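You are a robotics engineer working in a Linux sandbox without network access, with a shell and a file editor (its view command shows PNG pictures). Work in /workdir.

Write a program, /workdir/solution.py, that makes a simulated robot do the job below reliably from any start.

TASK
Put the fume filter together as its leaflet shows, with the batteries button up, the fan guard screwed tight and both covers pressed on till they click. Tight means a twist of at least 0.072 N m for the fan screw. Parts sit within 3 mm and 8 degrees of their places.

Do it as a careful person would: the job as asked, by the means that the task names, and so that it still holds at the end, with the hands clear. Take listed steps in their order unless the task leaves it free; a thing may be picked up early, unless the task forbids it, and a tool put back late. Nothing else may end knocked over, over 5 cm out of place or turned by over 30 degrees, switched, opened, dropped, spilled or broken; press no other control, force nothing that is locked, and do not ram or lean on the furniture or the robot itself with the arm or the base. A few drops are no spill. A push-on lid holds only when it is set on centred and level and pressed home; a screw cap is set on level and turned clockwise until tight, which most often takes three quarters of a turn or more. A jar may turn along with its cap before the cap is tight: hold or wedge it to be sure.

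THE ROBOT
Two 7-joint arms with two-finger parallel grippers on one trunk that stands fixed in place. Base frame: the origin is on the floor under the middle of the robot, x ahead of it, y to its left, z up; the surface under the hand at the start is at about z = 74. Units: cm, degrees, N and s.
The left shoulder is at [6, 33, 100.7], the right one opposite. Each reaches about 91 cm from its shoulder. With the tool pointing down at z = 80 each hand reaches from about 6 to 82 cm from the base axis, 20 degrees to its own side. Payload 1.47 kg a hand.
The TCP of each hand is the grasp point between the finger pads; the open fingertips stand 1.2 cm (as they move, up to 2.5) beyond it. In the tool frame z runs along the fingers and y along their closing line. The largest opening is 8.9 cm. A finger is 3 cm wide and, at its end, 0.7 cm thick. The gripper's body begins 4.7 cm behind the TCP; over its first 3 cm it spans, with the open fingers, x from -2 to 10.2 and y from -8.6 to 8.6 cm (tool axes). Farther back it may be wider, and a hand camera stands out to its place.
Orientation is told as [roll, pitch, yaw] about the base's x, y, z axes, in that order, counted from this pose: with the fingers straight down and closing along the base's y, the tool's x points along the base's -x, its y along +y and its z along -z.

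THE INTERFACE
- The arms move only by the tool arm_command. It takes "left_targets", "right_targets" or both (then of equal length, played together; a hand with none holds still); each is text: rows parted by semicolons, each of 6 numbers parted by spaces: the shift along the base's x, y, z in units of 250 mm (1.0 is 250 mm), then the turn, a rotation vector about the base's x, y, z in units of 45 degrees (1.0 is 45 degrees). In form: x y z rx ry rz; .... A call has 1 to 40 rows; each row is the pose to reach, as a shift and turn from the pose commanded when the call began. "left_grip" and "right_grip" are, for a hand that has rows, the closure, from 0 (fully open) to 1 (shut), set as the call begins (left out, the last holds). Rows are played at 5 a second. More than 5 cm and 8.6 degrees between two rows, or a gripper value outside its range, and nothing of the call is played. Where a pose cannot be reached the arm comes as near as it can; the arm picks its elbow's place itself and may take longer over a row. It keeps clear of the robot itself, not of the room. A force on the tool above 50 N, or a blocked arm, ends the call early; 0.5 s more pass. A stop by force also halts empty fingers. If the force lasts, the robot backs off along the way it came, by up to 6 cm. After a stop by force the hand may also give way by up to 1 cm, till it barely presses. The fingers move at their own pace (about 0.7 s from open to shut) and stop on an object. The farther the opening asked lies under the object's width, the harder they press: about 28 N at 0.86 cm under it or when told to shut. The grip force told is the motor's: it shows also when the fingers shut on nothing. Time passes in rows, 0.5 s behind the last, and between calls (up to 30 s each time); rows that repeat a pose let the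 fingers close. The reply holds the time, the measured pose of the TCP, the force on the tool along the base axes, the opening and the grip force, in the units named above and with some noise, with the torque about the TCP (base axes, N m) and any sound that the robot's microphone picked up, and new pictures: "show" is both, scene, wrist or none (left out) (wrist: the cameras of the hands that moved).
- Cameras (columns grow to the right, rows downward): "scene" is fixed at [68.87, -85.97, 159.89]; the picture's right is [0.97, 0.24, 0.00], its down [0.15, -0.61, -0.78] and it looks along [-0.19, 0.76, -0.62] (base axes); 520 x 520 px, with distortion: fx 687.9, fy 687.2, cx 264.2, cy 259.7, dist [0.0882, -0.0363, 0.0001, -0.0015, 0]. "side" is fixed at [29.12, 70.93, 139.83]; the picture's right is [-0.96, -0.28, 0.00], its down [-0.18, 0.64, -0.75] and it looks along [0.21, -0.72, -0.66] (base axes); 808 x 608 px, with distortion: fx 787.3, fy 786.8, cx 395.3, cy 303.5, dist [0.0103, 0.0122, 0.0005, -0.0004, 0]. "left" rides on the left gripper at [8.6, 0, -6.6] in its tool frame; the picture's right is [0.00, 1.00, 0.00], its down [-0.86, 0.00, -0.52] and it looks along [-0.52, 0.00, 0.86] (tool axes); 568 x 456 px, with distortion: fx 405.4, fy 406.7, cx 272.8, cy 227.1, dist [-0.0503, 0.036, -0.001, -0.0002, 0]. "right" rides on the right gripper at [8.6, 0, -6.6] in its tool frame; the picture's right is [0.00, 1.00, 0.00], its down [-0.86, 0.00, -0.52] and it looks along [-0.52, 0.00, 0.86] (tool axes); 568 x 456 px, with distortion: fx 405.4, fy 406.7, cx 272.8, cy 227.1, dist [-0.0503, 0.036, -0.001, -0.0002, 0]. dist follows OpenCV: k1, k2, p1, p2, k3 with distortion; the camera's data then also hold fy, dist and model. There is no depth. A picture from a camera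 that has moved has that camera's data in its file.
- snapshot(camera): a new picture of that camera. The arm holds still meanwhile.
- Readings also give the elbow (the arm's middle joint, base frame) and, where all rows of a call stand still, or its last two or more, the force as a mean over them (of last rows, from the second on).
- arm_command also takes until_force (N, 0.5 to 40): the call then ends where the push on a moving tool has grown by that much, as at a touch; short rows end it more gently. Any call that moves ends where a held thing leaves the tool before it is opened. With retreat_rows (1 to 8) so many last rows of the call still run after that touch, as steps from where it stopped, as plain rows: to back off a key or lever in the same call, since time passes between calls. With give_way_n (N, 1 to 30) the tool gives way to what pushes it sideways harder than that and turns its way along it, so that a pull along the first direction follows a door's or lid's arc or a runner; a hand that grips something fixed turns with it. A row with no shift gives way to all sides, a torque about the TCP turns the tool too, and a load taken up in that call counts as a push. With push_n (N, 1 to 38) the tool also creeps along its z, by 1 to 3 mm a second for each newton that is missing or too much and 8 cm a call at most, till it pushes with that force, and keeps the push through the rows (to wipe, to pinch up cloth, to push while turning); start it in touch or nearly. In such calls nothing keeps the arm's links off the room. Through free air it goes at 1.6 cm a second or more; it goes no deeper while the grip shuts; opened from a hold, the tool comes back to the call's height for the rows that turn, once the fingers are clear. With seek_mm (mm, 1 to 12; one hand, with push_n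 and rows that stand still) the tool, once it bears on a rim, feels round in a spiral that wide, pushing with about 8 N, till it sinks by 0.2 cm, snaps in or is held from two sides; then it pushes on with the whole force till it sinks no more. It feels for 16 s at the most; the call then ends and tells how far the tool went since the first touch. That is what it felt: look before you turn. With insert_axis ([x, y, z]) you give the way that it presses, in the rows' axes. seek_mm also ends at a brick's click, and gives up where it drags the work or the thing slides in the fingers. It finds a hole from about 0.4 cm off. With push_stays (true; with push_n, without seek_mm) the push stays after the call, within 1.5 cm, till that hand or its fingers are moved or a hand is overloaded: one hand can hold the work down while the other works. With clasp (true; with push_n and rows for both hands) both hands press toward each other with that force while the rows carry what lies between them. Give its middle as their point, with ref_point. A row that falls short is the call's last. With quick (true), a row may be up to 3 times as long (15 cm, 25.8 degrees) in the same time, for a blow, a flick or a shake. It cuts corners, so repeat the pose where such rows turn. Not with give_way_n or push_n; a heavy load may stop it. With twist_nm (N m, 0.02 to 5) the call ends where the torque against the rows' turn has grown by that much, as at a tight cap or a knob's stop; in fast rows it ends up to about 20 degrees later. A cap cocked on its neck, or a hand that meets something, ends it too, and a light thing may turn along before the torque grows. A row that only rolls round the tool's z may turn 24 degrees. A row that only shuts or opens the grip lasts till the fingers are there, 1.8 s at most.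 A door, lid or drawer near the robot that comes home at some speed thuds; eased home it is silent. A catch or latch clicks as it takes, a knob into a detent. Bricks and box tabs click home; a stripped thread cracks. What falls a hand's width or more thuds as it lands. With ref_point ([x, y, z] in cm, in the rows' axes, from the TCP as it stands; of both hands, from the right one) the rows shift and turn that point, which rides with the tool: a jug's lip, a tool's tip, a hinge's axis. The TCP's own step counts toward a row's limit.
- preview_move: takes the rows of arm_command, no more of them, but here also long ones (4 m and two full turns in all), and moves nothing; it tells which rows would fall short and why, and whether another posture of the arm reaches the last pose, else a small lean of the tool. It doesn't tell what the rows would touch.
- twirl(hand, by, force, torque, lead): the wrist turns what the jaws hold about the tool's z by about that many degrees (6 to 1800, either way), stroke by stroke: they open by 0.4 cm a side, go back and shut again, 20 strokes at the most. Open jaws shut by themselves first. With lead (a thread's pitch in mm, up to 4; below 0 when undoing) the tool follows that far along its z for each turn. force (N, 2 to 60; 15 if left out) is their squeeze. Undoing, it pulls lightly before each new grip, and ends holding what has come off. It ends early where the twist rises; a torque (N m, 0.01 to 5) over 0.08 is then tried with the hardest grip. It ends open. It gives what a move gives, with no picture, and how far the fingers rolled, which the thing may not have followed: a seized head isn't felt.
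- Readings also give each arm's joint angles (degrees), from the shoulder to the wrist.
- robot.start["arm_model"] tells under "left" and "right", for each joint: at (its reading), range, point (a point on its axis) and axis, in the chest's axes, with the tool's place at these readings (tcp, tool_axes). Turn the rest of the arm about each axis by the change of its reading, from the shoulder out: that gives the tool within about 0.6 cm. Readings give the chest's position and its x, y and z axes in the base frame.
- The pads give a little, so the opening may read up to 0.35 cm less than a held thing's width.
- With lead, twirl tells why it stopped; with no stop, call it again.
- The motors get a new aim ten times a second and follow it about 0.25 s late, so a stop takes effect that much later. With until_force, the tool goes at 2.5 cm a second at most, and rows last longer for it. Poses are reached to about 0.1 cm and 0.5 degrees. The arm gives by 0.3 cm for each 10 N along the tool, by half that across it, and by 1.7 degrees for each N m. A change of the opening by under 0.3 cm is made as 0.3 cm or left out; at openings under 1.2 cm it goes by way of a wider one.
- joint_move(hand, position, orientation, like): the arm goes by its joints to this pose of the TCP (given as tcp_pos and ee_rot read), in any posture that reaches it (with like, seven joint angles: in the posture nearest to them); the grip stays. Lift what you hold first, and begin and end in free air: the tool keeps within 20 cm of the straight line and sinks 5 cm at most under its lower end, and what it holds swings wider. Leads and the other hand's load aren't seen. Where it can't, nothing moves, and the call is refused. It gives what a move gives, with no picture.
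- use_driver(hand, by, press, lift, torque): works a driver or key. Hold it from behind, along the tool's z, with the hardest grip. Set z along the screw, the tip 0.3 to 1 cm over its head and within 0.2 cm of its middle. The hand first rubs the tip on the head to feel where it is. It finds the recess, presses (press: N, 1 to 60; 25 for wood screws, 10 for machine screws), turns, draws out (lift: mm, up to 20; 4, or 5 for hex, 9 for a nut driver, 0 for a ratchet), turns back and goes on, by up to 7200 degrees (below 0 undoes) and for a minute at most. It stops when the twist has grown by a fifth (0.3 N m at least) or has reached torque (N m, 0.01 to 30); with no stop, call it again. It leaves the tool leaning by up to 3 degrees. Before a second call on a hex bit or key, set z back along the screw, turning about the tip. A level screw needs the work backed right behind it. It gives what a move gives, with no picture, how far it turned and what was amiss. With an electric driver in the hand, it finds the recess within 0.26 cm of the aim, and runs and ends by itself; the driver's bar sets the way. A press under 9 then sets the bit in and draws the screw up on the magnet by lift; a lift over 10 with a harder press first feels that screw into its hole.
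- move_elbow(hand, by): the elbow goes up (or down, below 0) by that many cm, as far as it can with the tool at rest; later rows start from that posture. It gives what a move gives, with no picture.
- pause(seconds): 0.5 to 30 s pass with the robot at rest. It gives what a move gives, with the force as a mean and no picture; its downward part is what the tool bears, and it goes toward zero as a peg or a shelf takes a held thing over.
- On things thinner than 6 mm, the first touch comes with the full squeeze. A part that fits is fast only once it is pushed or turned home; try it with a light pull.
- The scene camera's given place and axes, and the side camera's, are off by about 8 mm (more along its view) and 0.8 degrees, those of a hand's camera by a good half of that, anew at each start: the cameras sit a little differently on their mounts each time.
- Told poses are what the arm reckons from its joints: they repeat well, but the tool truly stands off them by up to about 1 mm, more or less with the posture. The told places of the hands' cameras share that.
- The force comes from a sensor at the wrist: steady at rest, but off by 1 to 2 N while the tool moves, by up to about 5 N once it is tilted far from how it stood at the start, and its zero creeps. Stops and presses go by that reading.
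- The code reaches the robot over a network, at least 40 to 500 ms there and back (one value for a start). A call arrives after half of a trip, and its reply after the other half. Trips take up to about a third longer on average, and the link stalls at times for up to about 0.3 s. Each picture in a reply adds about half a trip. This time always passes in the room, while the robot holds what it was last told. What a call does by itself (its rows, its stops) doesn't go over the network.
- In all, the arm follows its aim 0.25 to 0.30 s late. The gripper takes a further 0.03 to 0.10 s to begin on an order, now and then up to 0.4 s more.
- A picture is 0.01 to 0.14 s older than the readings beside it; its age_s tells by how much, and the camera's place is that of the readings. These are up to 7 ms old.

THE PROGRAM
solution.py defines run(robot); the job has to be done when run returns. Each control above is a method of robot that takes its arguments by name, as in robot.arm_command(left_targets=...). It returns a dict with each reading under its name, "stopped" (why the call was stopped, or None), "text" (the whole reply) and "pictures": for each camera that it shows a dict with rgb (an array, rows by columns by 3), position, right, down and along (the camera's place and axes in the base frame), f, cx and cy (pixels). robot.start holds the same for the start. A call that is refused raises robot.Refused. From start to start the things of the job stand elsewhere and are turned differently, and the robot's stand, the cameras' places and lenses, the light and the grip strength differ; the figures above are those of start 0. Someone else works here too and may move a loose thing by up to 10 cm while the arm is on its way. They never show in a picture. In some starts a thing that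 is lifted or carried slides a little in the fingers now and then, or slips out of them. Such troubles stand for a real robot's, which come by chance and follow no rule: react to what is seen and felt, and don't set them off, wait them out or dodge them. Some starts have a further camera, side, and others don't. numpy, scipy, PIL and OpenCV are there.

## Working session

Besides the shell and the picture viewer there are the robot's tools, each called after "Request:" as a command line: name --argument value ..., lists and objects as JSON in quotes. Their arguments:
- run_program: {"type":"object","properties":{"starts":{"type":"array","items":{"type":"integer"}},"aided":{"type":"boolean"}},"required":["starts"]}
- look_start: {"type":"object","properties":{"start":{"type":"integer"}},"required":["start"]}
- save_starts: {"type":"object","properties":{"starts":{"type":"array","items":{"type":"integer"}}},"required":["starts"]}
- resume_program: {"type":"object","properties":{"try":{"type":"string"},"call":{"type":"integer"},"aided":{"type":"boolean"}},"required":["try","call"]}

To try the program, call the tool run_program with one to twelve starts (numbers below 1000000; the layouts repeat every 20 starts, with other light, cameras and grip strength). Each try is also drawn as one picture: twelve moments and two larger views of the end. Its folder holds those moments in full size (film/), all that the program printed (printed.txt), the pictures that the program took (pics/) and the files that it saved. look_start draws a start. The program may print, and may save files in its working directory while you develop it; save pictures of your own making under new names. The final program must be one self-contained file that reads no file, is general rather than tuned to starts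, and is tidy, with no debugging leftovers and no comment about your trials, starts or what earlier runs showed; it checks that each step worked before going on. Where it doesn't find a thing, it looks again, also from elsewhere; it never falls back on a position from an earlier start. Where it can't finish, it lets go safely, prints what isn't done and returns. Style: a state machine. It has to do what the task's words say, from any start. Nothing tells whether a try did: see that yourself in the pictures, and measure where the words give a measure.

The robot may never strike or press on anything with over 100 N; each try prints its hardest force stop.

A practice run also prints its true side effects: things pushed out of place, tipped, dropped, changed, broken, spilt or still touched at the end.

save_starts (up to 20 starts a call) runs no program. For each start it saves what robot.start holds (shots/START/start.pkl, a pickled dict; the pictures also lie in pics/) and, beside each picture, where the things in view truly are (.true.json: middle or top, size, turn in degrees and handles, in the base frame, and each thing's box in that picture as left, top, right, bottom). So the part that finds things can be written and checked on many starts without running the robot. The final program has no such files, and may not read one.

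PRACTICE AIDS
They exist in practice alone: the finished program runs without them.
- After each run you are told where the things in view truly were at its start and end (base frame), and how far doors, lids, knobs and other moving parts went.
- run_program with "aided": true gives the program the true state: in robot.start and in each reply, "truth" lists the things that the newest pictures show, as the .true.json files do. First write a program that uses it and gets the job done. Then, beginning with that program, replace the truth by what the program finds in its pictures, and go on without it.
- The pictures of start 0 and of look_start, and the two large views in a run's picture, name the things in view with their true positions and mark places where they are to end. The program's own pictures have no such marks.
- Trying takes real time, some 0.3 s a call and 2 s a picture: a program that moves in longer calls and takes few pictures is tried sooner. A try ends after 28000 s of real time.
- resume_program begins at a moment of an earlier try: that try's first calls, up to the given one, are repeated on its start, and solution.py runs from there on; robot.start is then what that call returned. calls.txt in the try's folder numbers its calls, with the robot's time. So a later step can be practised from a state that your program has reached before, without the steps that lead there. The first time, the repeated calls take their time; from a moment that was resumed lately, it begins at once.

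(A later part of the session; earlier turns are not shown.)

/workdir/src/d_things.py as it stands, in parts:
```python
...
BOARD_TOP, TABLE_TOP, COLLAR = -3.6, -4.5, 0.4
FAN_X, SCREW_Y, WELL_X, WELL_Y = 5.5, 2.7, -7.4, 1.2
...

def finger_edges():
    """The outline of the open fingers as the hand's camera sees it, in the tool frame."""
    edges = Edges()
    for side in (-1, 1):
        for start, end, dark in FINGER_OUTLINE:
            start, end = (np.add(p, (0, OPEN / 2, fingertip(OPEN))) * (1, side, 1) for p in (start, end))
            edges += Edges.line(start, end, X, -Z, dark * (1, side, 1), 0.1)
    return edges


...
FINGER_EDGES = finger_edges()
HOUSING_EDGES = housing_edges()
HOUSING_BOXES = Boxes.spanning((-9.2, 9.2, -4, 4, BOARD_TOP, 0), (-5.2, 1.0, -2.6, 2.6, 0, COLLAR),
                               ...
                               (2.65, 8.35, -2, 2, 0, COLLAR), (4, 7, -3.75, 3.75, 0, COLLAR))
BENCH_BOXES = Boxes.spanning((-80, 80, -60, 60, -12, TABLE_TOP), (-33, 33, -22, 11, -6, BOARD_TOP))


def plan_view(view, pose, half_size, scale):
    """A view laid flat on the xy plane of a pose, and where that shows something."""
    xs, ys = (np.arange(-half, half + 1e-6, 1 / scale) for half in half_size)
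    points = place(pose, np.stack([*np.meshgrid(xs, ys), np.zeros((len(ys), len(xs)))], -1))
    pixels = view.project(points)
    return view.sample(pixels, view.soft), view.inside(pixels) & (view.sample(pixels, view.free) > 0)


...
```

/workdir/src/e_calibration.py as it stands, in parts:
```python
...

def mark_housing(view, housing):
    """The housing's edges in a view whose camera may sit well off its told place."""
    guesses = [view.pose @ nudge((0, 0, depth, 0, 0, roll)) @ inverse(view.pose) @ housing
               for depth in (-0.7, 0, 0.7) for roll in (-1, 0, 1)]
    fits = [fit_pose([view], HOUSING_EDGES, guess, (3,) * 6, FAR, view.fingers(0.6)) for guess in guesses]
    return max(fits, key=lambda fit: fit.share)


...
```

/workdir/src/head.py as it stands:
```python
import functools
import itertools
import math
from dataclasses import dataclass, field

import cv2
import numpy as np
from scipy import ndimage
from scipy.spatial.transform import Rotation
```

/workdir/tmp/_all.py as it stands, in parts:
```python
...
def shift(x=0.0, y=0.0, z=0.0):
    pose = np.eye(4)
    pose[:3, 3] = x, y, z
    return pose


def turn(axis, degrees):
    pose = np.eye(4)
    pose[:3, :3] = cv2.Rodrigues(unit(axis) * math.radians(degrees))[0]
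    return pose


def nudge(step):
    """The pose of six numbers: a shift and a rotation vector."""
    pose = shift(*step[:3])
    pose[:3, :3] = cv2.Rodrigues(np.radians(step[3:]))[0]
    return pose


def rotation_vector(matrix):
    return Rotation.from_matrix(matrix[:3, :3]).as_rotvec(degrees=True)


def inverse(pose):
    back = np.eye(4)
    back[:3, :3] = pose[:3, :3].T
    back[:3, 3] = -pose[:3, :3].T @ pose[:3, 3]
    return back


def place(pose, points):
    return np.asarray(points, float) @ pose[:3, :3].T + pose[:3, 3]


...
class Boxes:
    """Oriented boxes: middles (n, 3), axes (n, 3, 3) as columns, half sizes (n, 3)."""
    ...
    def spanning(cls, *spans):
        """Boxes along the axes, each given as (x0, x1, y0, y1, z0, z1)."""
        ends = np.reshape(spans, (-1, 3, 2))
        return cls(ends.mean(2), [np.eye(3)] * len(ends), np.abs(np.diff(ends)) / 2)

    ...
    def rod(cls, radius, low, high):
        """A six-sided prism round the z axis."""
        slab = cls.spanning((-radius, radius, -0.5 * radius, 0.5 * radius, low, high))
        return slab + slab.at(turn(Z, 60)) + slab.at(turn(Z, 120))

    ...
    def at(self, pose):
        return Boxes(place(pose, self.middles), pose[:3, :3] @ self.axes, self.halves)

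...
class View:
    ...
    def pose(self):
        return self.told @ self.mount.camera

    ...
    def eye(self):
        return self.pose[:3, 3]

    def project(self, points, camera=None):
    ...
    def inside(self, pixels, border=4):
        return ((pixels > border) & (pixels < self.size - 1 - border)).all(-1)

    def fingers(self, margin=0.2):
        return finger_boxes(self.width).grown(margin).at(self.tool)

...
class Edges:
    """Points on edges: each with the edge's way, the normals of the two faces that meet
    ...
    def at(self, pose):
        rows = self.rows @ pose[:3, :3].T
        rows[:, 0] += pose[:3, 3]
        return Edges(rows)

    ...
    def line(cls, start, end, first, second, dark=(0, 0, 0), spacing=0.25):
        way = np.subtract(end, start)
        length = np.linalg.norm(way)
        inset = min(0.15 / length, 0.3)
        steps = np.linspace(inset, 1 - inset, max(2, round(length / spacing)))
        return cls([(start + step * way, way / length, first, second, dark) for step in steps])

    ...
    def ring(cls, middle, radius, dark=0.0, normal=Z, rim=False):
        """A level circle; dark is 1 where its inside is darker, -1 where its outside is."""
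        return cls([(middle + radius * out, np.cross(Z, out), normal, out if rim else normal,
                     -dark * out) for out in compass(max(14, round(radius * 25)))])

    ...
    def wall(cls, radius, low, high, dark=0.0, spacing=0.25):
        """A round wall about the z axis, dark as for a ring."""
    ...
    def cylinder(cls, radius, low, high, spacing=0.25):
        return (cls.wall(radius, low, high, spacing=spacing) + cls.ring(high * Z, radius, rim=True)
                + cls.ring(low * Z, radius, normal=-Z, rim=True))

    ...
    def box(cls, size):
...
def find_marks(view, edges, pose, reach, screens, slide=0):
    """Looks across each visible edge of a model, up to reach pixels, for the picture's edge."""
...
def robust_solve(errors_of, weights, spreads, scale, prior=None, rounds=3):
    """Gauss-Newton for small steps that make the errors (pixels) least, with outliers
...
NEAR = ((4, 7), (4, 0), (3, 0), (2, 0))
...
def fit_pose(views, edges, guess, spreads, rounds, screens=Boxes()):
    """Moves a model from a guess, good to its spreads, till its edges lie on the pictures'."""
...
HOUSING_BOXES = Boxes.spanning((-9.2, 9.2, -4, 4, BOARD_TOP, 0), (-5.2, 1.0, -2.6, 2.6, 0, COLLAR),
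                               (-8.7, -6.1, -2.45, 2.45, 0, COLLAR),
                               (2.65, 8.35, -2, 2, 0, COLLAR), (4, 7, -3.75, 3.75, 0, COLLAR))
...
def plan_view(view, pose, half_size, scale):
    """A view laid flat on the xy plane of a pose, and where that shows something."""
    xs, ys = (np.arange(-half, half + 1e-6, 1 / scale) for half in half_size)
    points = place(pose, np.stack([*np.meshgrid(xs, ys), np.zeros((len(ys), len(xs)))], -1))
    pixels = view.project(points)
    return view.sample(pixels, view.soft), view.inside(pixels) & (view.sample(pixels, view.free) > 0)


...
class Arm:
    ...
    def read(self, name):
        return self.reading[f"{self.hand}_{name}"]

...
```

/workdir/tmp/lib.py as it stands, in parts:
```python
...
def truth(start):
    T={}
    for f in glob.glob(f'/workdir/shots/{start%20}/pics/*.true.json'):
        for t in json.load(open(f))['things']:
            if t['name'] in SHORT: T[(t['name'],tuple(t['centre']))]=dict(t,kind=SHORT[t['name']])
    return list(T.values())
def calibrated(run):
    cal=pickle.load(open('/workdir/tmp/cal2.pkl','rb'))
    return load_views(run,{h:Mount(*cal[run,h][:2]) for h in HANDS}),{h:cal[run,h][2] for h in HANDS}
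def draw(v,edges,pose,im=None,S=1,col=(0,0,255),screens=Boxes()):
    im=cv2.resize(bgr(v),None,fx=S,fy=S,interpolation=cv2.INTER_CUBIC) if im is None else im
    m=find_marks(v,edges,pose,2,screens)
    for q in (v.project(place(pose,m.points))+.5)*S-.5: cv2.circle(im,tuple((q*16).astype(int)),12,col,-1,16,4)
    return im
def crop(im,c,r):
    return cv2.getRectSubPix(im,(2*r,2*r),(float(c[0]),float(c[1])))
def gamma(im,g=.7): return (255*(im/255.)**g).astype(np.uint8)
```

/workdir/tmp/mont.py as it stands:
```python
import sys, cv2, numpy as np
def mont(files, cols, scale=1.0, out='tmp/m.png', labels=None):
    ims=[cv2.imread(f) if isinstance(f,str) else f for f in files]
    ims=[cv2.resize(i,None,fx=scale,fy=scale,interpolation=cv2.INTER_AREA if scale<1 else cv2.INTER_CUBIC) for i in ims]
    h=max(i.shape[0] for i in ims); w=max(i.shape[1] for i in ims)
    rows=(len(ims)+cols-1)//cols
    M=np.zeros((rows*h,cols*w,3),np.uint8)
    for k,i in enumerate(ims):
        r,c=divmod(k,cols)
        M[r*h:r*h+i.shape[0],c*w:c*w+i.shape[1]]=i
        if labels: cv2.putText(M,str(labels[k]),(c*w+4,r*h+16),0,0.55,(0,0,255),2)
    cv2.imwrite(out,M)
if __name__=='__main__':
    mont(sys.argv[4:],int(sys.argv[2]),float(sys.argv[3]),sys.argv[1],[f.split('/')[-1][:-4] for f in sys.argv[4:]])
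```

View /workdir/tmp/m.png

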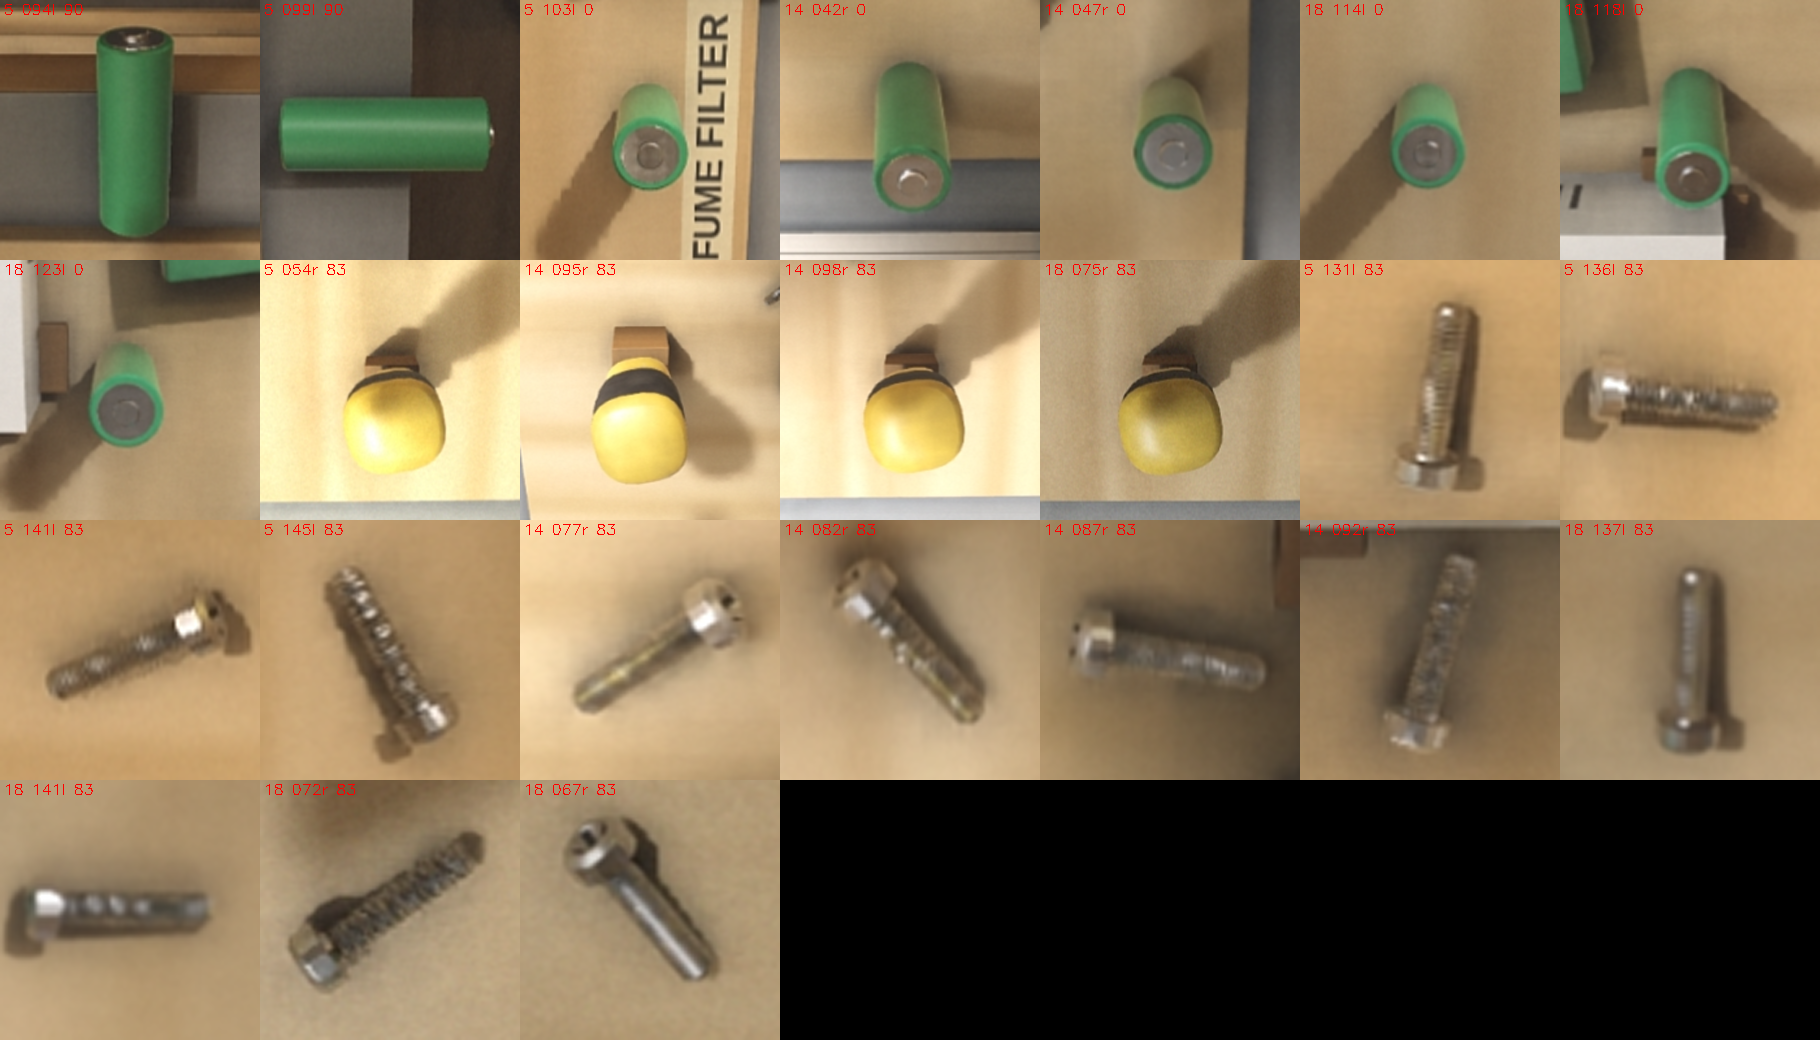

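```bash
cd /workdir/tmp; cat > t_m2.py <<'EOF'
from lib import *
ims=[];plans=[]
for run,st in (('008_start5',5),('008_start14',14),('008_start18',18)):
    V,H=calibrated(run)
    for t in truth(st):
        if t['kind'] in('fan','guard','blue cover','green cover','carbon','yellow') and t['tilt']==0:
            c=np.array(t['centre']); P=shift(*c)@turn(Z,t['yaw']); size=np.array(t['size'])
            vs=[v for v in V if np.linalg.norm(v.project(c)-v.centre)<60 and np.linalg.norm(v.eye-c)<22]
            if not vs: continue
            f=fit_pose(vs,Edges.box(size),P,(.3,.3,.3,1,1,2),NEAR+((2,0),))
            # size fit
            def err(q): return np.concatenate([((m.view.project(place(f.pose@nudge(q[:6]),m.points*(1+q[6:]/size)))-m.pixels)*m.normals).sum(1) for m in f.marks])
            q=robust_solve(err,np.concatenate([m.weights for m in f.marks]),(.3,.3,.3,1,1,2,.3,.3,.3),.7,rounds=6)
            d=inverse(P)@f.pose
            print(st,t['kind'],len(vs),round(f.share,2),d[:3,3],rotation_vector(d),'size',size+q[6:])
            if t['kind'] in('fan','guard'):
                v=vs[-1]
                im,_=plan_view(v,f.pose@shift(z=size[2]/2),(4,4),50); im=np.ascontiguousarray(gamma(im[...,::-1]))
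                for k in range(-4,5): cv2.line(im,(200+50*k,195),(200+50*k,205),(0,0,255),1); cv2.line(im,(195,200+50*k),(205,200+50*k),(0,0,255),1)
                plans.append(im)
            elif len(ims)<8:
                v=vs[-1]; ims.append(crop(draw(v,Edges.box(size),f.pose,S=2),(v.project(c)+.5)*2,200))
mont(plans+ims,4,1,'m.png')
EOF
python3 t_m2.py
```

```text
5 yellow 1 0.64 [-0.163  0.024 -0.065] [0.021 2.139 0.166] size [1.073 4.619 5.091]
5 carbon 2 0.98 [ 0.108  0.    -0.026] [-0.404  0.023 -0.106] size [1.593 4.61  5.078]
5 carbon 2 0.94 [ 0.077 -0.057  0.026] [-0.141 -0.023  0.397] size [1.601 4.574 5.135]
5 fan 2 0.95 [-0.081  0.043 -0.046] [-0.008  0.148 -0.273] size [4.981 6.792 1.337]
5 guard 1 0.91 [ 0.04   0.09  -0.092] [ 0.408  0.523 -0.314] size [5.592 7.404 0.9  ]
5 green cover 1 0.97 [-0.134 -0.011 -0.128] [0.027 0.293 0.052] size [3.099 5.402 2.392]
5 blue cover 2 0.92 [-0.032 -0.061 -0.071] [ 0.292 -0.025 -0.027] size [6.675 5.684 2.301]
14 yellow 1 0.87 [-0.17  -0.042  0.05 ] [-0.219  0.878 -1.07 ] size [1.001 4.63  5.036]
14 carbon 2 0.98 [-0.003 -0.131 -0.077] [-0.015  0.361  0.143] size [1.614 4.608 5.089]
14 carbon 2 0.84 [ 0.084 -0.029 -0.015] [-0.161 -0.727 -0.505] size [1.594 4.6   5.16 ]
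14 fan 2 0.87 [ 0.02   0.079 -0.032] [-0.059  0.139  0.035] size [4.986 6.802 1.33 ]
14 guard 1 0.96 [ 0.053 -0.051 -0.07 ] [-0.513 -0.294 -0.317] size [5.589 7.419 0.902]
14 blue cover 1 0.92 [ 0.157  0.017 -0.137] [ 0.299 -0.246  0.176] size [6.693 5.694 2.431]
18 yellow 1 0.6 [-0.149  0.089 -0.197] [-0.013  2.183  0.231] size [1.081 4.618 5.081]
18 carbon 2 0.86 [-0.008 -0.031  0.019] [-0.019 -0.758 -0.36 ] size [1.625 4.601 5.143]
18 fan 2 0.9 [-0.022 -0.025  0.013] [0.037 0.139 0.294] size [4.97  6.784 1.352]
18 guard 1 0.82 [-0.005  0.046 -0.038] [ 0.327 -1.034 -0.3  ] size [5.567 7.386 1.032]
18 green cover 2 0.86 [-0.023  0.116 -0.157] [ 0.097  0.323 -0.494] size [3.085 5.369 2.264]
18 blue cover 2 0.83 [-0.036  0.094 -0.171] [-0.001 -0.655  0.257] size [6.672 5.682 2.255]
```

View /workdir/tmp/m.png

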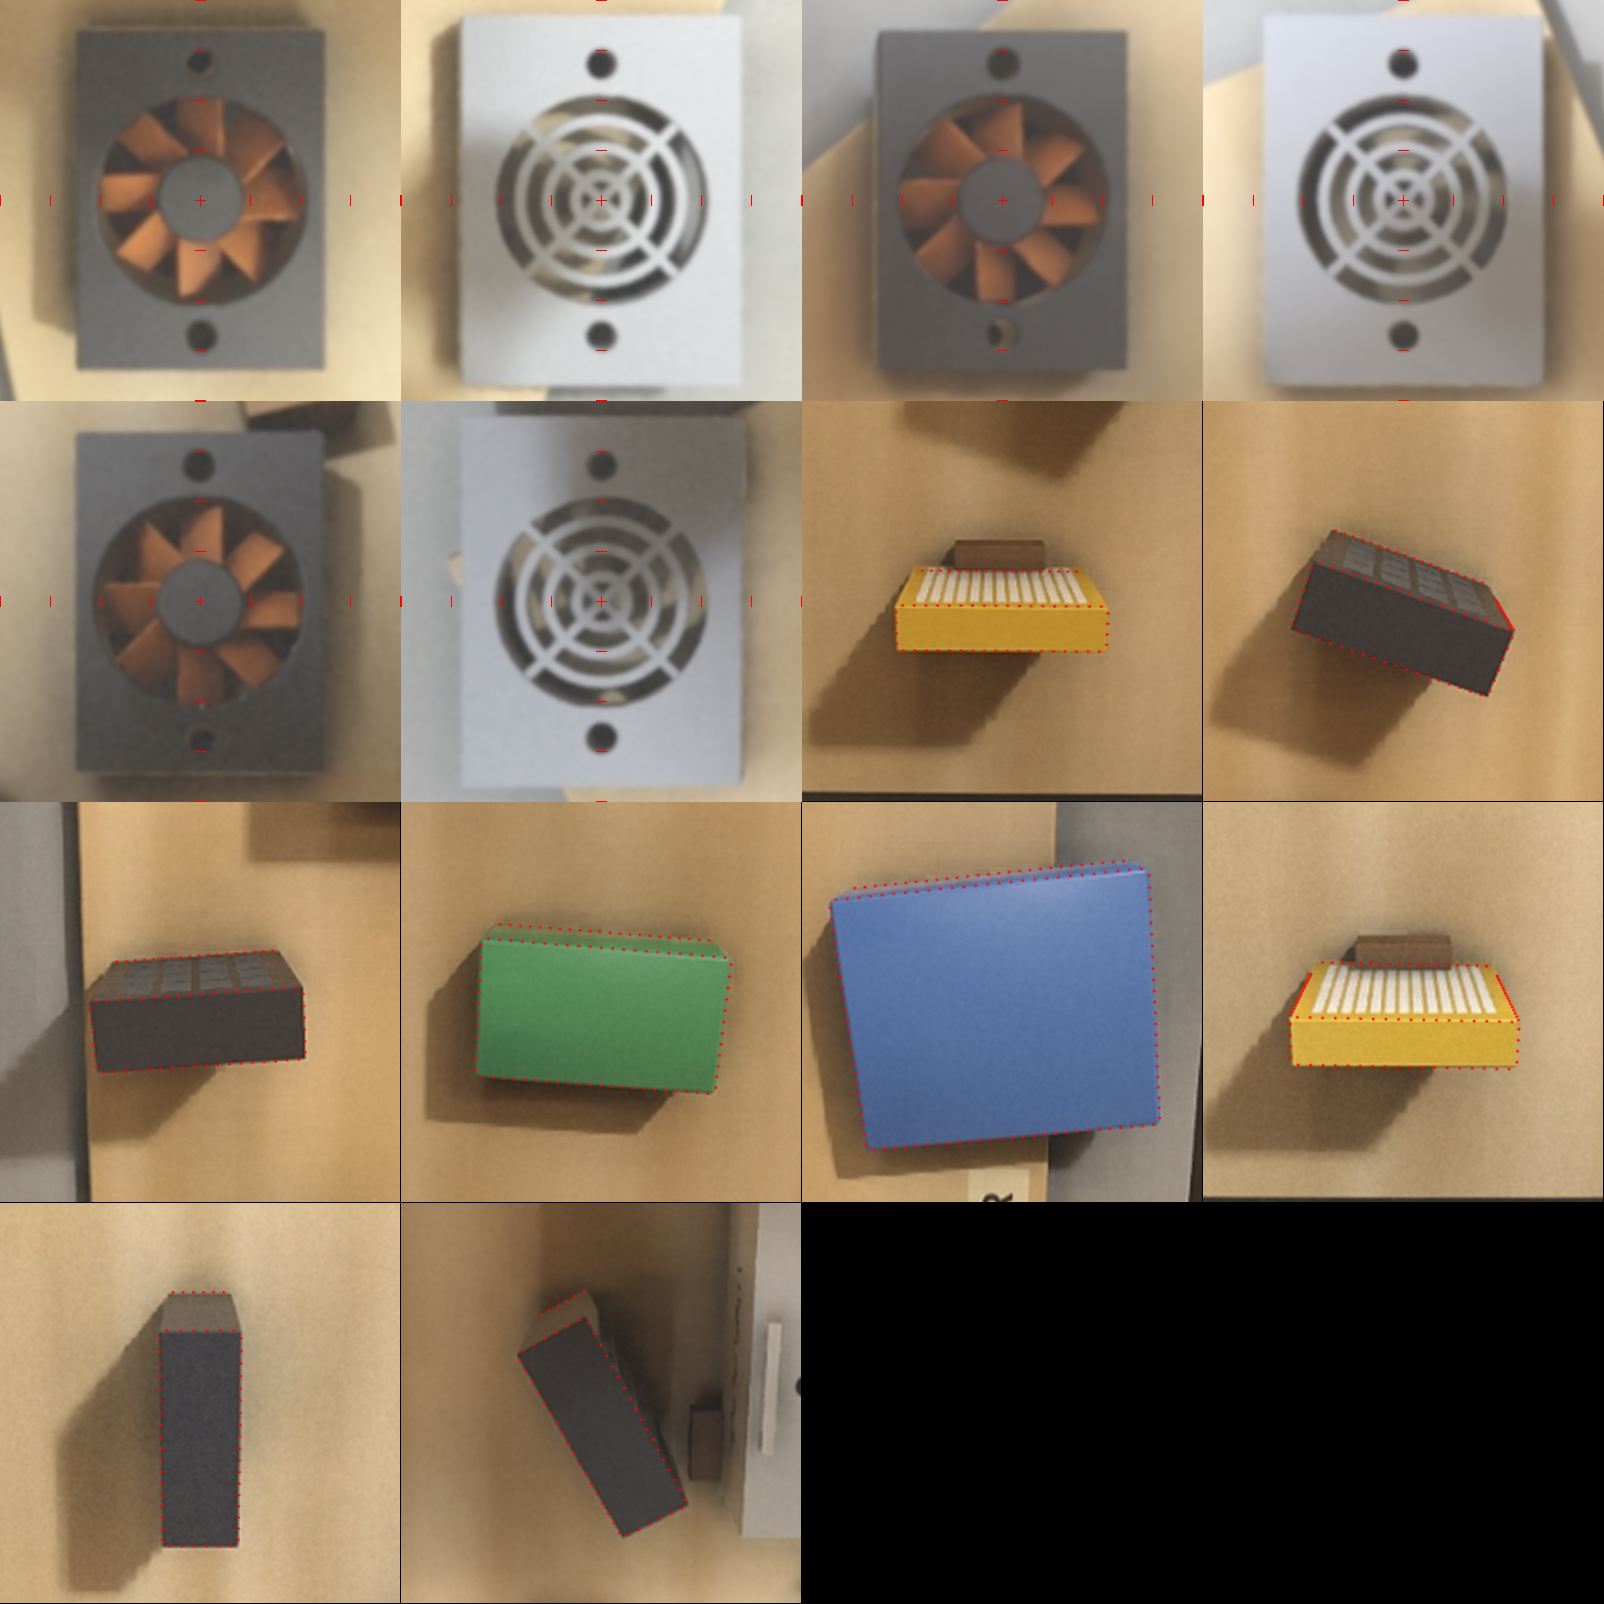

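```bash
cd /workdir/tmp; cat > t_m3.py <<'EOF'
from lib import *
out=[]
for run in ('008_start5','008_start18'):
    V,H=calibrated(run)
    S=20; acc=None
    for v in V:
        if v.eye[2]<100: continue
        P=H[v.hand]@shift(z=-2.8)
        im,ok=plan_view(v,P,(38,24),S)
        xs,ys=np.meshgrid(np.arange(-38,38+1e-6,1/S),np.arange(-24,24+1e-6,1/S)); e=place(inverse(P),v.eye)
        d=np.where(ok,np.hypot(xs-e[0],ys-e[1]),1e9)
        if acc is None: acc=im*0; best=d*0+1e8
        acc[d<best]=im[d<best]; best=np.minimum(best,d)
    im=np.ascontiguousarray(gamma(acc[...,::-1],.8))
    for x in range(-35,36,5):
        for y in range(-20,21,5): cv2.drawMarker(im,((x+38)*S,(y+24)*S),(0,0,255),0,7,1)
        cv2.putText(im,str(x),((x+38)*S-8,14),0,.5,(0,0,255),1)
    for y in range(-20,21,5): cv2.putText(im,str(y),(2,(y+24)*S+5),0,.5,(0,0,255),1)
    out.append(im)
mont(out,1,1,'m.png')
EOF
python3 t_m3.py
```

```text
(no output)
```

View /workdir/tmp/m.png

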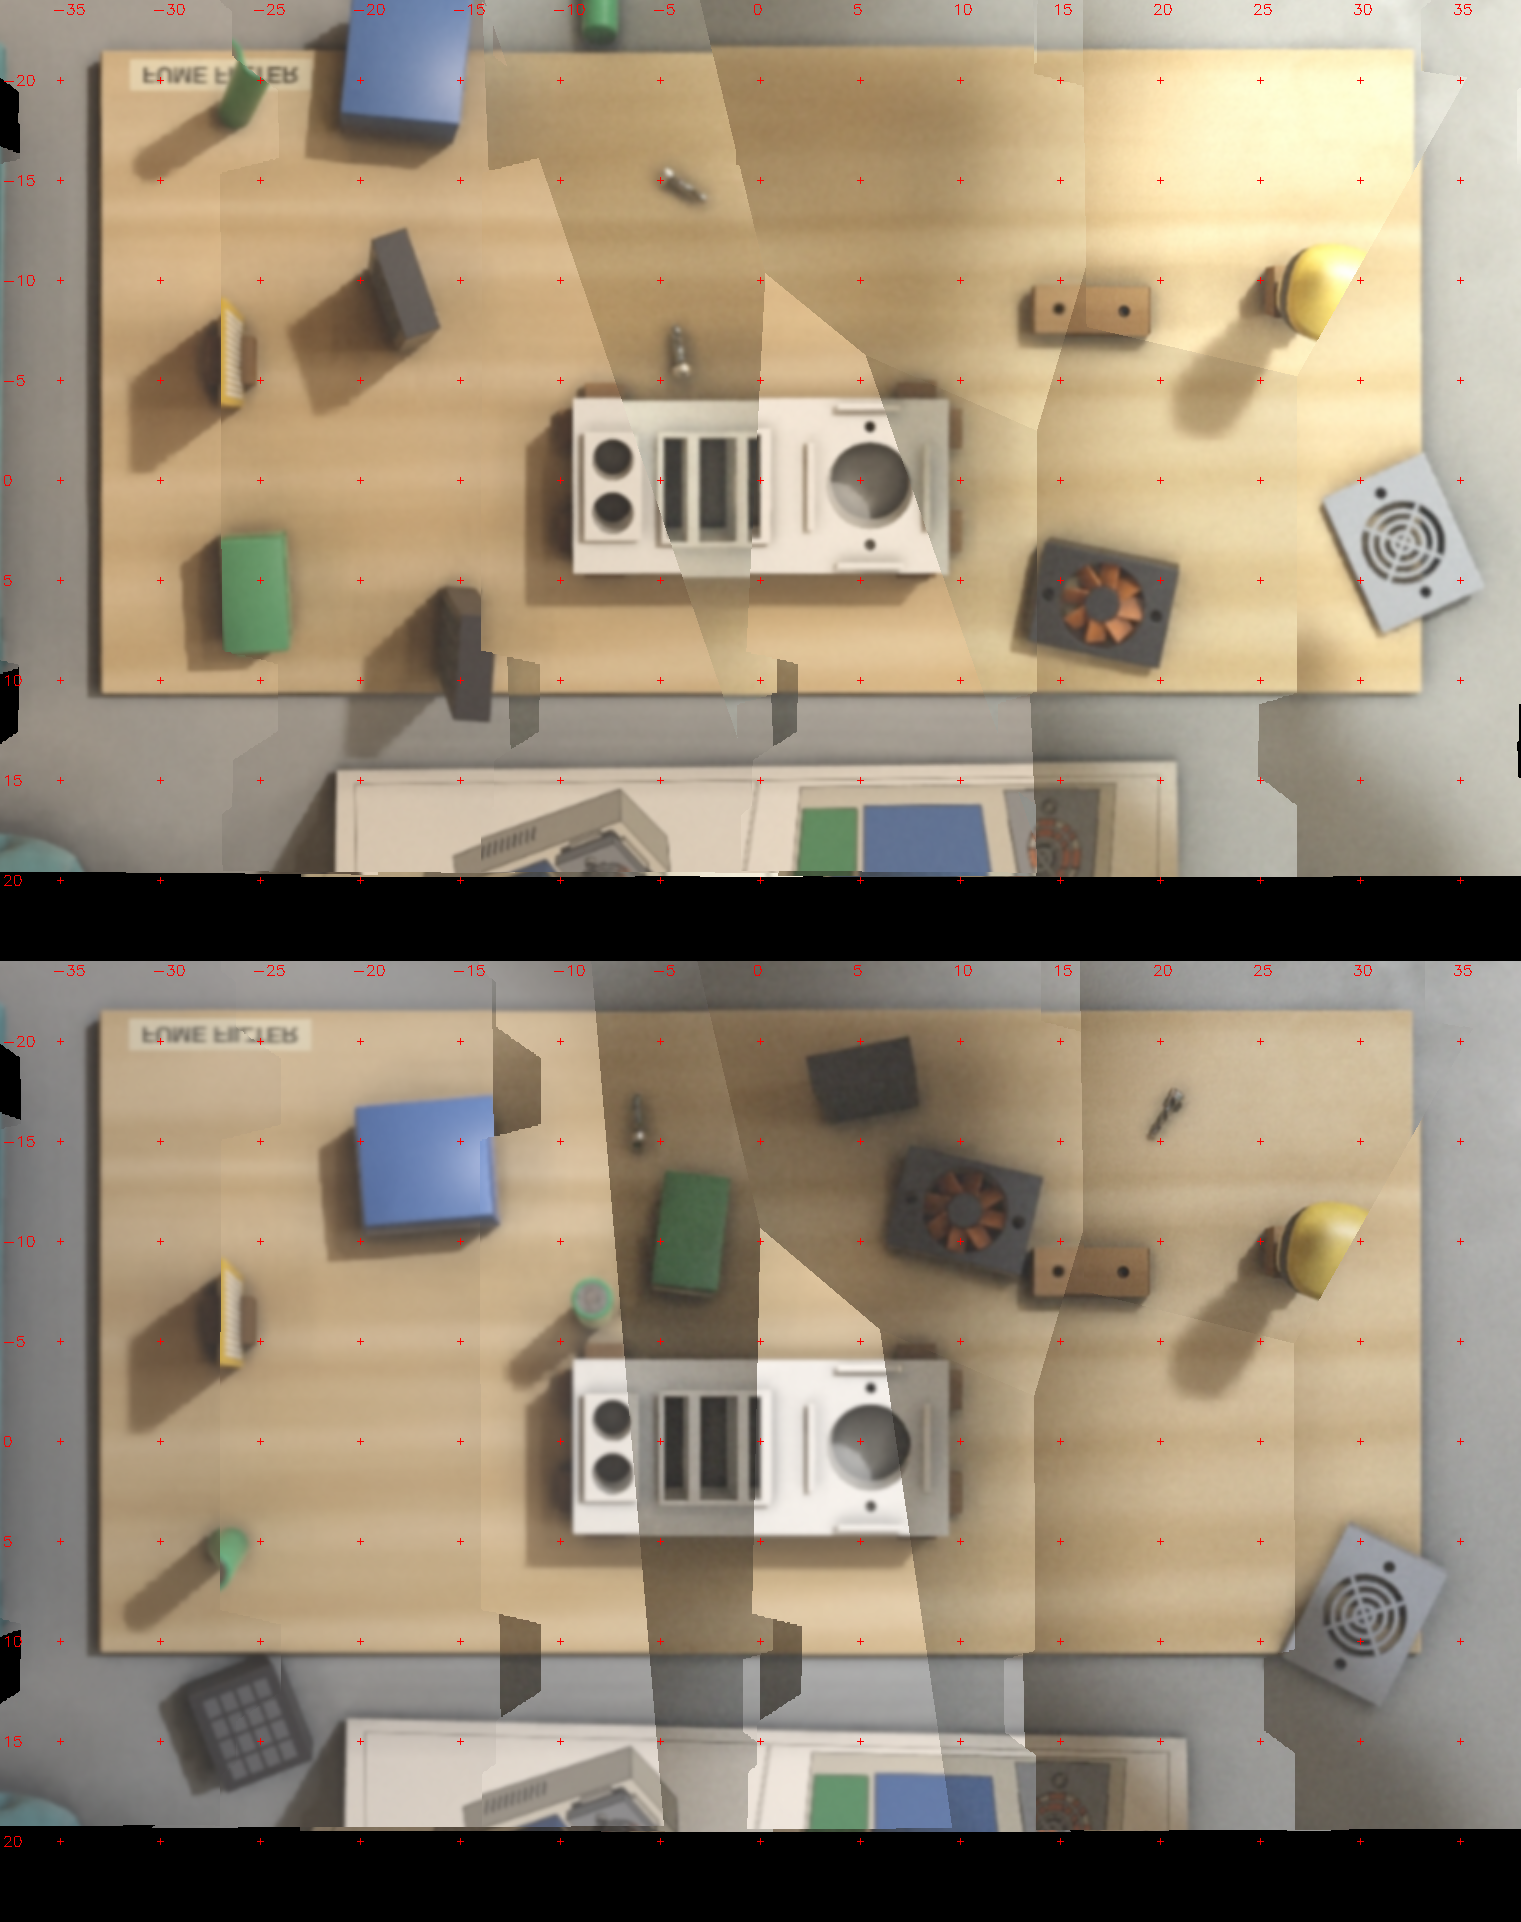

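```bash
cd /workdir/tmp; cat > t_m4.py <<'EOF'
from lib import *
guess={'2hole':((16.5,-8.5,-2.9),(5.6,2.3,1.4)),'stand':((26,-9.4,-2.1),(2.2,2.2,3)),'yel':((-25.6,-6,-3.2),(.6,2.6,.8)),'nest':((7.8,-4.5,-3.2),(2,.7,.8)),'nest2':((9.8,-2.6,-3.2),(.7,2,.8))}
for name,(c,size) in guess.items():
  for run in ('008_start5','008_start14','008_start18'):
    V,H=calibrated(run); h='left' if c[0]<0 else 'right'
    size=np.array(size); P=H[h]@shift(*c)
    vs=[v for v in V if v.hand==h and v.inside(v.project(P[:3,3]),30)]
    q=np.zeros(6)
    for reach in (6,5,4,3,2):
        s=size+q[3:]; ms=[find_marks(v,Edges.box(s),P@shift(*q[:3]),reach,v.fingers()+HOUSING_BOXES.at(H[h])) for v in vs]
        err=lambda d:np.concatenate([((m.view.project(place(P@shift(*(q+d)[:3]),m.points*(1+d[3:]/s)))-m.pixels)*m.normals).sum(1) for m in ms])
        q=q+robust_solve(err,np.concatenate([m.weights for m in ms]),(.3,)*6,reach/2.5)
    print(name,len(vs),(c+q[:3]-(size+q[3:])/2).round(2),(c+q[:3]+(size+q[3:])/2).round(2))
EOF
python3 t_m4.py; python3 - <<'EOF'
import sys; sys.path.insert(0,'/workdir/tmp')
from lib import *
ims=[]
for s in range(20):
    T=truth(s); H=[t for t in T if t['kind']=='H'][0]['centre']; S=5
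    im=np.full((46*S,80*S,3),235,np.uint8)
    px=lambda p:np.array([(-(p[1]-H[1])+40)*S,(-(p[0]-H[0])+19)*S])
    for t in sorted(T,key=lambda t:-t.get('size',[0])[0]):
        if 'size' not in t or t['kind']=='L': continue
        col={'B':(150,200,230),'H':(255,255,255),'battery':(0,180,0),'green cover':(0,140,0),'blue cover':(200,80,0),'carbon':(40,40,40),'fan':(0,80,160),'guard':(160,140,130),'screw':(0,0,255),'yellow':(0,210,240),'driver':(0,160,200)}[t['kind']]
        sz=t['size'] if t['kind']!='driver' else [3.4,3.4,0]
        q=[px(place(shift(*t['centre'])@turn(Z,t['yaw']),[a*sz[0]/2,b*sz[1]/2,0])) for a,b in((1,1),(1,-1),(-1,-1),(-1,1))]
        cv2.fillConvexPoly(im,np.int32(q),col)
        if t['tilt']>2 and t['kind'] not in('driver',) and not (t['kind']=='screw' and t['tilt']==83): cv2.putText(im,str(t['tilt']),tuple(np.int32(px(t['centre']))+6),0,.45,(200,0,200),1)
    cv2.putText(im,f'{s} H={H[:2]}',(3,14),0,.5,(0,0,0),1); ims.append(im)
mont(ims,4,1,'/workdir/tmp/m.png')
EOF
```

```text
2hole 4 [13.65 -9.73 -3.68] [19.46 -7.35 -2.35]
2hole 12 [13.62 -9.68 -3.57] [19.4 -7.3 -2.3]
2hole 10 [13.63 -9.7  -3.57] [19.4  -7.31 -2.31]
stand 3 [ 25.05 -10.38  -4.57] [27.19 -8.43 -0.95]
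stand 7 [ 24.85 -10.7   -3.52] [27.22 -8.26 -0.64]
stand 5 [ 24.9  -10.66  -3.67] [27.21 -8.31 -0.6 ]
yel 9 [-26.    -7.19  -3.54] [-25.32  -4.81  -2.41]
yel 4 [-26.01  -7.31  -3.38] [-25.11  -4.8   -2.55]
yel 6 [-26.03  -7.24  -2.69] [-25.19  -4.56  -2.56]
nest 8 [ 6.84 -4.9  -3.63] [ 8.81 -4.03 -2.95]
nest 14 [ 6.83 -4.9  -3.57] [ 8.8  -4.04 -2.93]
nest 13 [ 6.82 -4.91 -3.56] [ 8.79 -4.05 -2.9 ]
nest2 8 [ 9.29 -3.6  -3.68] [10.12 -1.6  -2.98]
nest2 15 [ 9.26 -3.59 -3.57] [10.09 -1.57 -2.91]
nest2 12 [ 9.25 -3.6  -3.57] [10.1  -1.57 -2.92]
```

View /workdir/tmp/m.png

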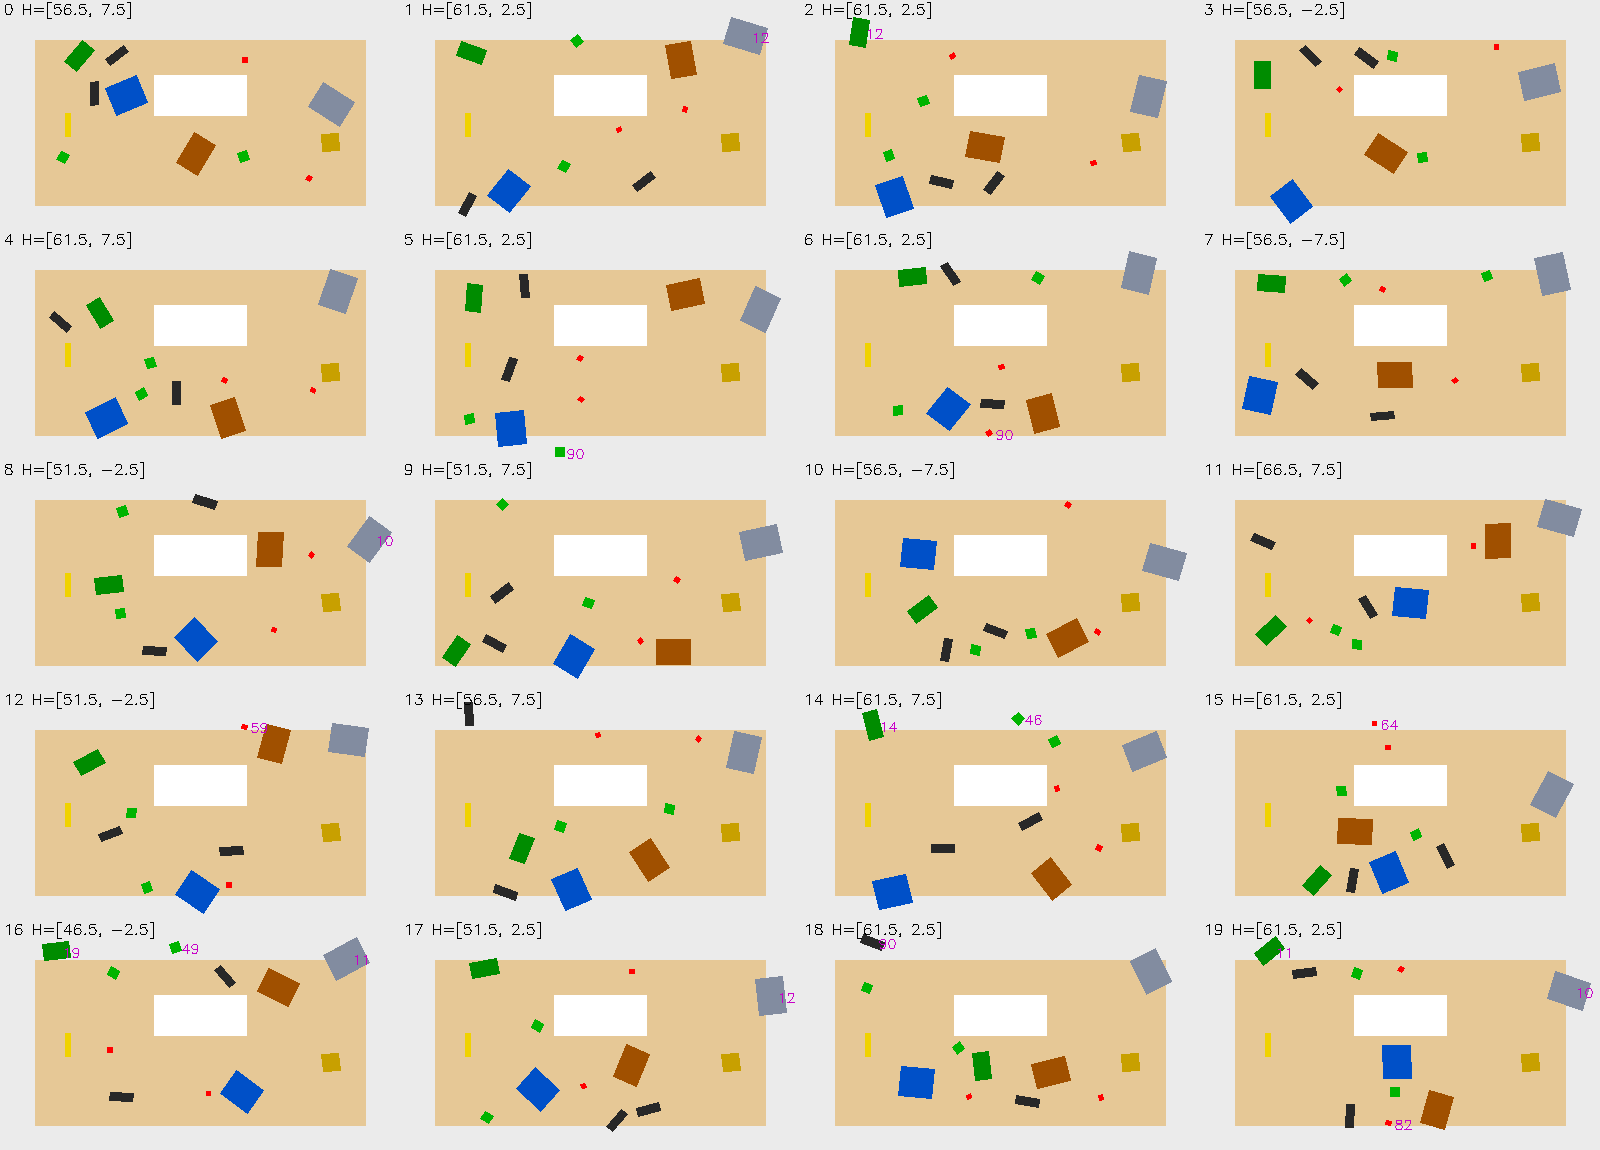

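```bash
cd /workdir; python3 - <<'EOF'
p='src/d_things.py'; s=open(p).read()
a=s.index('def finger_edges'); b=s.index('HOUSING_EDGES = ')
fing=s[a:b]
s=s[:a]+s[b:]
a=s.index('BENCH_BOXES'); b=s.index('def plan_view')
rest=s[b:]
s=s[:a]+'''BOARD = (-33, 33, -22, 11)
BENCH_BOXES = Boxes.spanning((-80, 80, -60, 60, -12, TABLE_TOP), (*BOARD, -6, BOARD_TOP))
BLOCK_BOXES = Boxes.spanning(  # the wooden blocks that are fixed to the board
    (-10.1, 10.1, -3.6, 3.6, BOARD_TOP, -2.9), (-8.8, 8.8, -4.9, 4.9, BOARD_TOP, -2.9),
    (13.6, 19.4, -9.7, -7.3, BOARD_TOP, -2.3), (24.8, 27.2, -10.7, -8.3, BOARD_TOP, -0.6),
    (-27.8, -25.2, -7.2, -4.8, BOARD_TOP, -2.5))
LEAFLET_WIDTH, LEAFLET_LENGTH, LEAFLET_SLOPE = 42.0, 30.0, 62.0
LEAFLET_BOXES = Boxes.spanning((-LEAFLET_WIDTH / 2, LEAFLET_WIDTH / 2, 0, LEAFLET_LENGTH, -1.5, 0))


@dataclass(frozen=True)
class Grip:
    """A way to hold an upright part. The fingers close along its axis `across`; the tool leans
    by tilt and passes the kind's anchor by offset; the fingertips go so deep beyond the anchor."""
    across: int
    tilt: float
    offset: float
    least: float
    most: float
    cost: float = 0.0
    fits: bool = False  # good for fitting the part into the housing


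@dataclass(eq=False)
class Kind:
    name: str
    size: tuple
    edges: Edges
    boxes: Boxes
    turns: list  # the rotations that leave it the same
    grips: list
    anchor: float = 0.0
    rest: np.ndarray = None  # its pose over the surface that it is put down on

    def __post_init__(self):
        if self.rest is None:
            self.rest = shift(z=self.size[2] / 2)

    @property
    def is_round(self):
        return self.turns is ROUND


ROUND = [turn(Z, yaw) for yaw in range(0, 360, 15)]
HALF_TURN = [np.eye(4), turn(Z, 180)]
ANY_END = HALF_TURN + [turn(X, 180), turn(Y, 180)]


def block_grips(height, bite, fitting, across=(0, 1)):
    """Grips of a block, at least bite deep; fitting gives the cost of each axis that may fit it."""
    least, most = bite - height / 2, min(height / 2, 2.4 - height / 2)
    grips = [Grip(axis, 0, offset, least, most, fitting.get(axis, 0.5) + abs(offset), axis in fitting)
             for axis in across for offset in (0, 0.4, -0.4)]
    return grips + [Grip(axis, tilt, offset, min(least, -0.9), 0.6, 1 + abs(tilt) / 30 + abs(offset))
                    for axis in across for tilt in (20, -20, 35, -35, 45, -45, 60, -60)
                    for offset in (0, 0.6, -0.6)]


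def block(name, size, turns, bite, fitting, marks=Edges()):
    half = np.array(size) / 2
    return Kind(name, size, Edges.box(np.array(size) - 0.02) + marks,
                Boxes(np.zeros(3), np.eye(3), half), turns, block_grips(size[2], bite, fitting))


def opening_edges(top, *rings):
    """The openings in the top of the fan or its guard."""
    edges = Edges.ring(top * Z, 2.1, 1)
    for radius, dark in rings:
        edges += Edges.ring(top * Z, radius, dark)
    for side in (-1, 1):
        edges += Edges.ring(np.array([0, side * SCREW_Y, top]), 0.305, 1)
    return edges


HEAD = 1.05  # the middle of a screw's head, along the screw
BATTERY = Kind("battery", (1.8, 1.8, 5.2),
               Edges.cylinder(0.9, -2.57, 2.42) + Edges.ring(2.45 * Z, 0.69),
               Boxes.rod(0.9, -2.6, 2.6), ROUND, block_grips(5.2, 1.0, {1: 0}, (1,)))
FILTER = block("yellow filter", (1.0, 4.6, 5.2), ANY_END, 1.0, {0: 0, 1: 0.6})
CARTRIDGE = block("carbon cartridge", (1.6, 4.6, 5.2), ANY_END, 1.0, {1: 0})
FAN = block("fan", (5.0, 6.8, 1.4), HALF_TURN, 0.6, {0: 0, 1: 0.2}, opening_edges(0.7))
GUARD = block("fan guard", (5.6, 7.4, 0.9), HALF_TURN, 0.45, {0: 0, 1: 0.2},
              opening_edges(0.45, (1.73, -1), (1.5, 1), (1.17, -1), (0.95, 1)))
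BLUE_COVER = block("blue cover", (6.7, 5.7, 2.4), HALF_TURN, 1.0, {1: 0})
GREEN_COVER = block("green cover", (3.1, 5.4, 2.4), HALF_TURN, 1.0, {1: 0})
SCREW = Kind("screw", (0.9, 0.9, 2.6),
             Edges.cylinder(0.45, 0.85, 1.28, 0.1) + Edges.wall(0.24, -1.2, 0.8, spacing=0.12),
             Boxes.rod(0.45, 0.8, 1.3) + Boxes.rod(0.24, -1.3, 0.8), ROUND,
             [Grip(1, side * tilt, side * -1.17, 0.12, 0.3, abs(tilt - 30) / 20, True)
              for tilt in (24, 28, 33, 38) for side in (1,)]
             + [Grip(1, side * tilt, offset, -0.3, 0.4, 1 + abs(tilt - 83) / 20)
                for tilt, offset in ((83, 0), (83, 0.8), (83, -0.8), (60, -1.1), (105, 1.1))
                for side in (1, -1)],
             HEAD, shift(z=0.35) @ turn(Y, 83))


@dataclass(eq=False)
class Part:
    kind: Kind
    pose: np.ndarray
    fitted: bool = False

    @property
    def boxes(self):
        return self.kind.boxes.at(self.pose)


'''
open(p,'w').write(s)
open('src/e_calibration.py','w').write(open('src/e_calibration.py').read()) if False else None
c=open('src/e_calibration.py').read()
c=c.replace('def mark_housing',fing+'\n\n'+rest+'def mark_housing')
open('src/e_calibration.py','w').write(c)
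EOF
sed -n 1,30p src/e_calibration.py
```

```text
# --------------------------------------------------------------------------- calibration

def finger_edges():
    """The outline of the open fingers as the hand's camera sees it, in the tool frame."""
    edges = Edges()
    for side in (-1, 1):
        for start, end, dark in FINGER_OUTLINE:
            start, end = (np.add(p, (0, OPEN / 2, fingertip(OPEN))) * (1, side, 1) for p in (start, end))
            edges += Edges.line(start, end, X, -Z, dark * (1, side, 1), 0.1)
    return edges


FINGER_OUTLINE = (((-1.1, 0, -0.095), (1.1, 0, -0.095), -Z), ((-1.48, 0, -0.4), (-1.48, 0, -3.0), X),
                  ((1.6, 0.675, -0.4), (1.6, 0.675, -1.7), -Y), ((1.45, 0.2, -0.082), (1.45, 0.7, -0.082), -Z))
FINGER_EDGES = finger_edges()


def plan_view(view, pose, half_size, scale):
    """A view laid flat on the xy plane of a pose, and where that shows something."""
    xs, ys = (np.arange(-half, half + 1e-6, 1 / scale) for half in half_size)
    points = place(pose, np.stack([*np.meshgrid(xs, ys), np.zeros((len(ys), len(xs)))], -1))
    pixels = view.project(points)
    return view.sample(pixels, view.soft), view.inside(pixels) & (view.sample(pixels, view.free) > 0)


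def spot_housing(view):
    """The housing's rough pose in a view and how well it matches, from 0 to 1."""
    scale, half = 5, 34
    middle = view.on_level(view.centre, DECK)[0]
    picture, shown = plan_view(view, shift(*middle), (half, half), scale)
```

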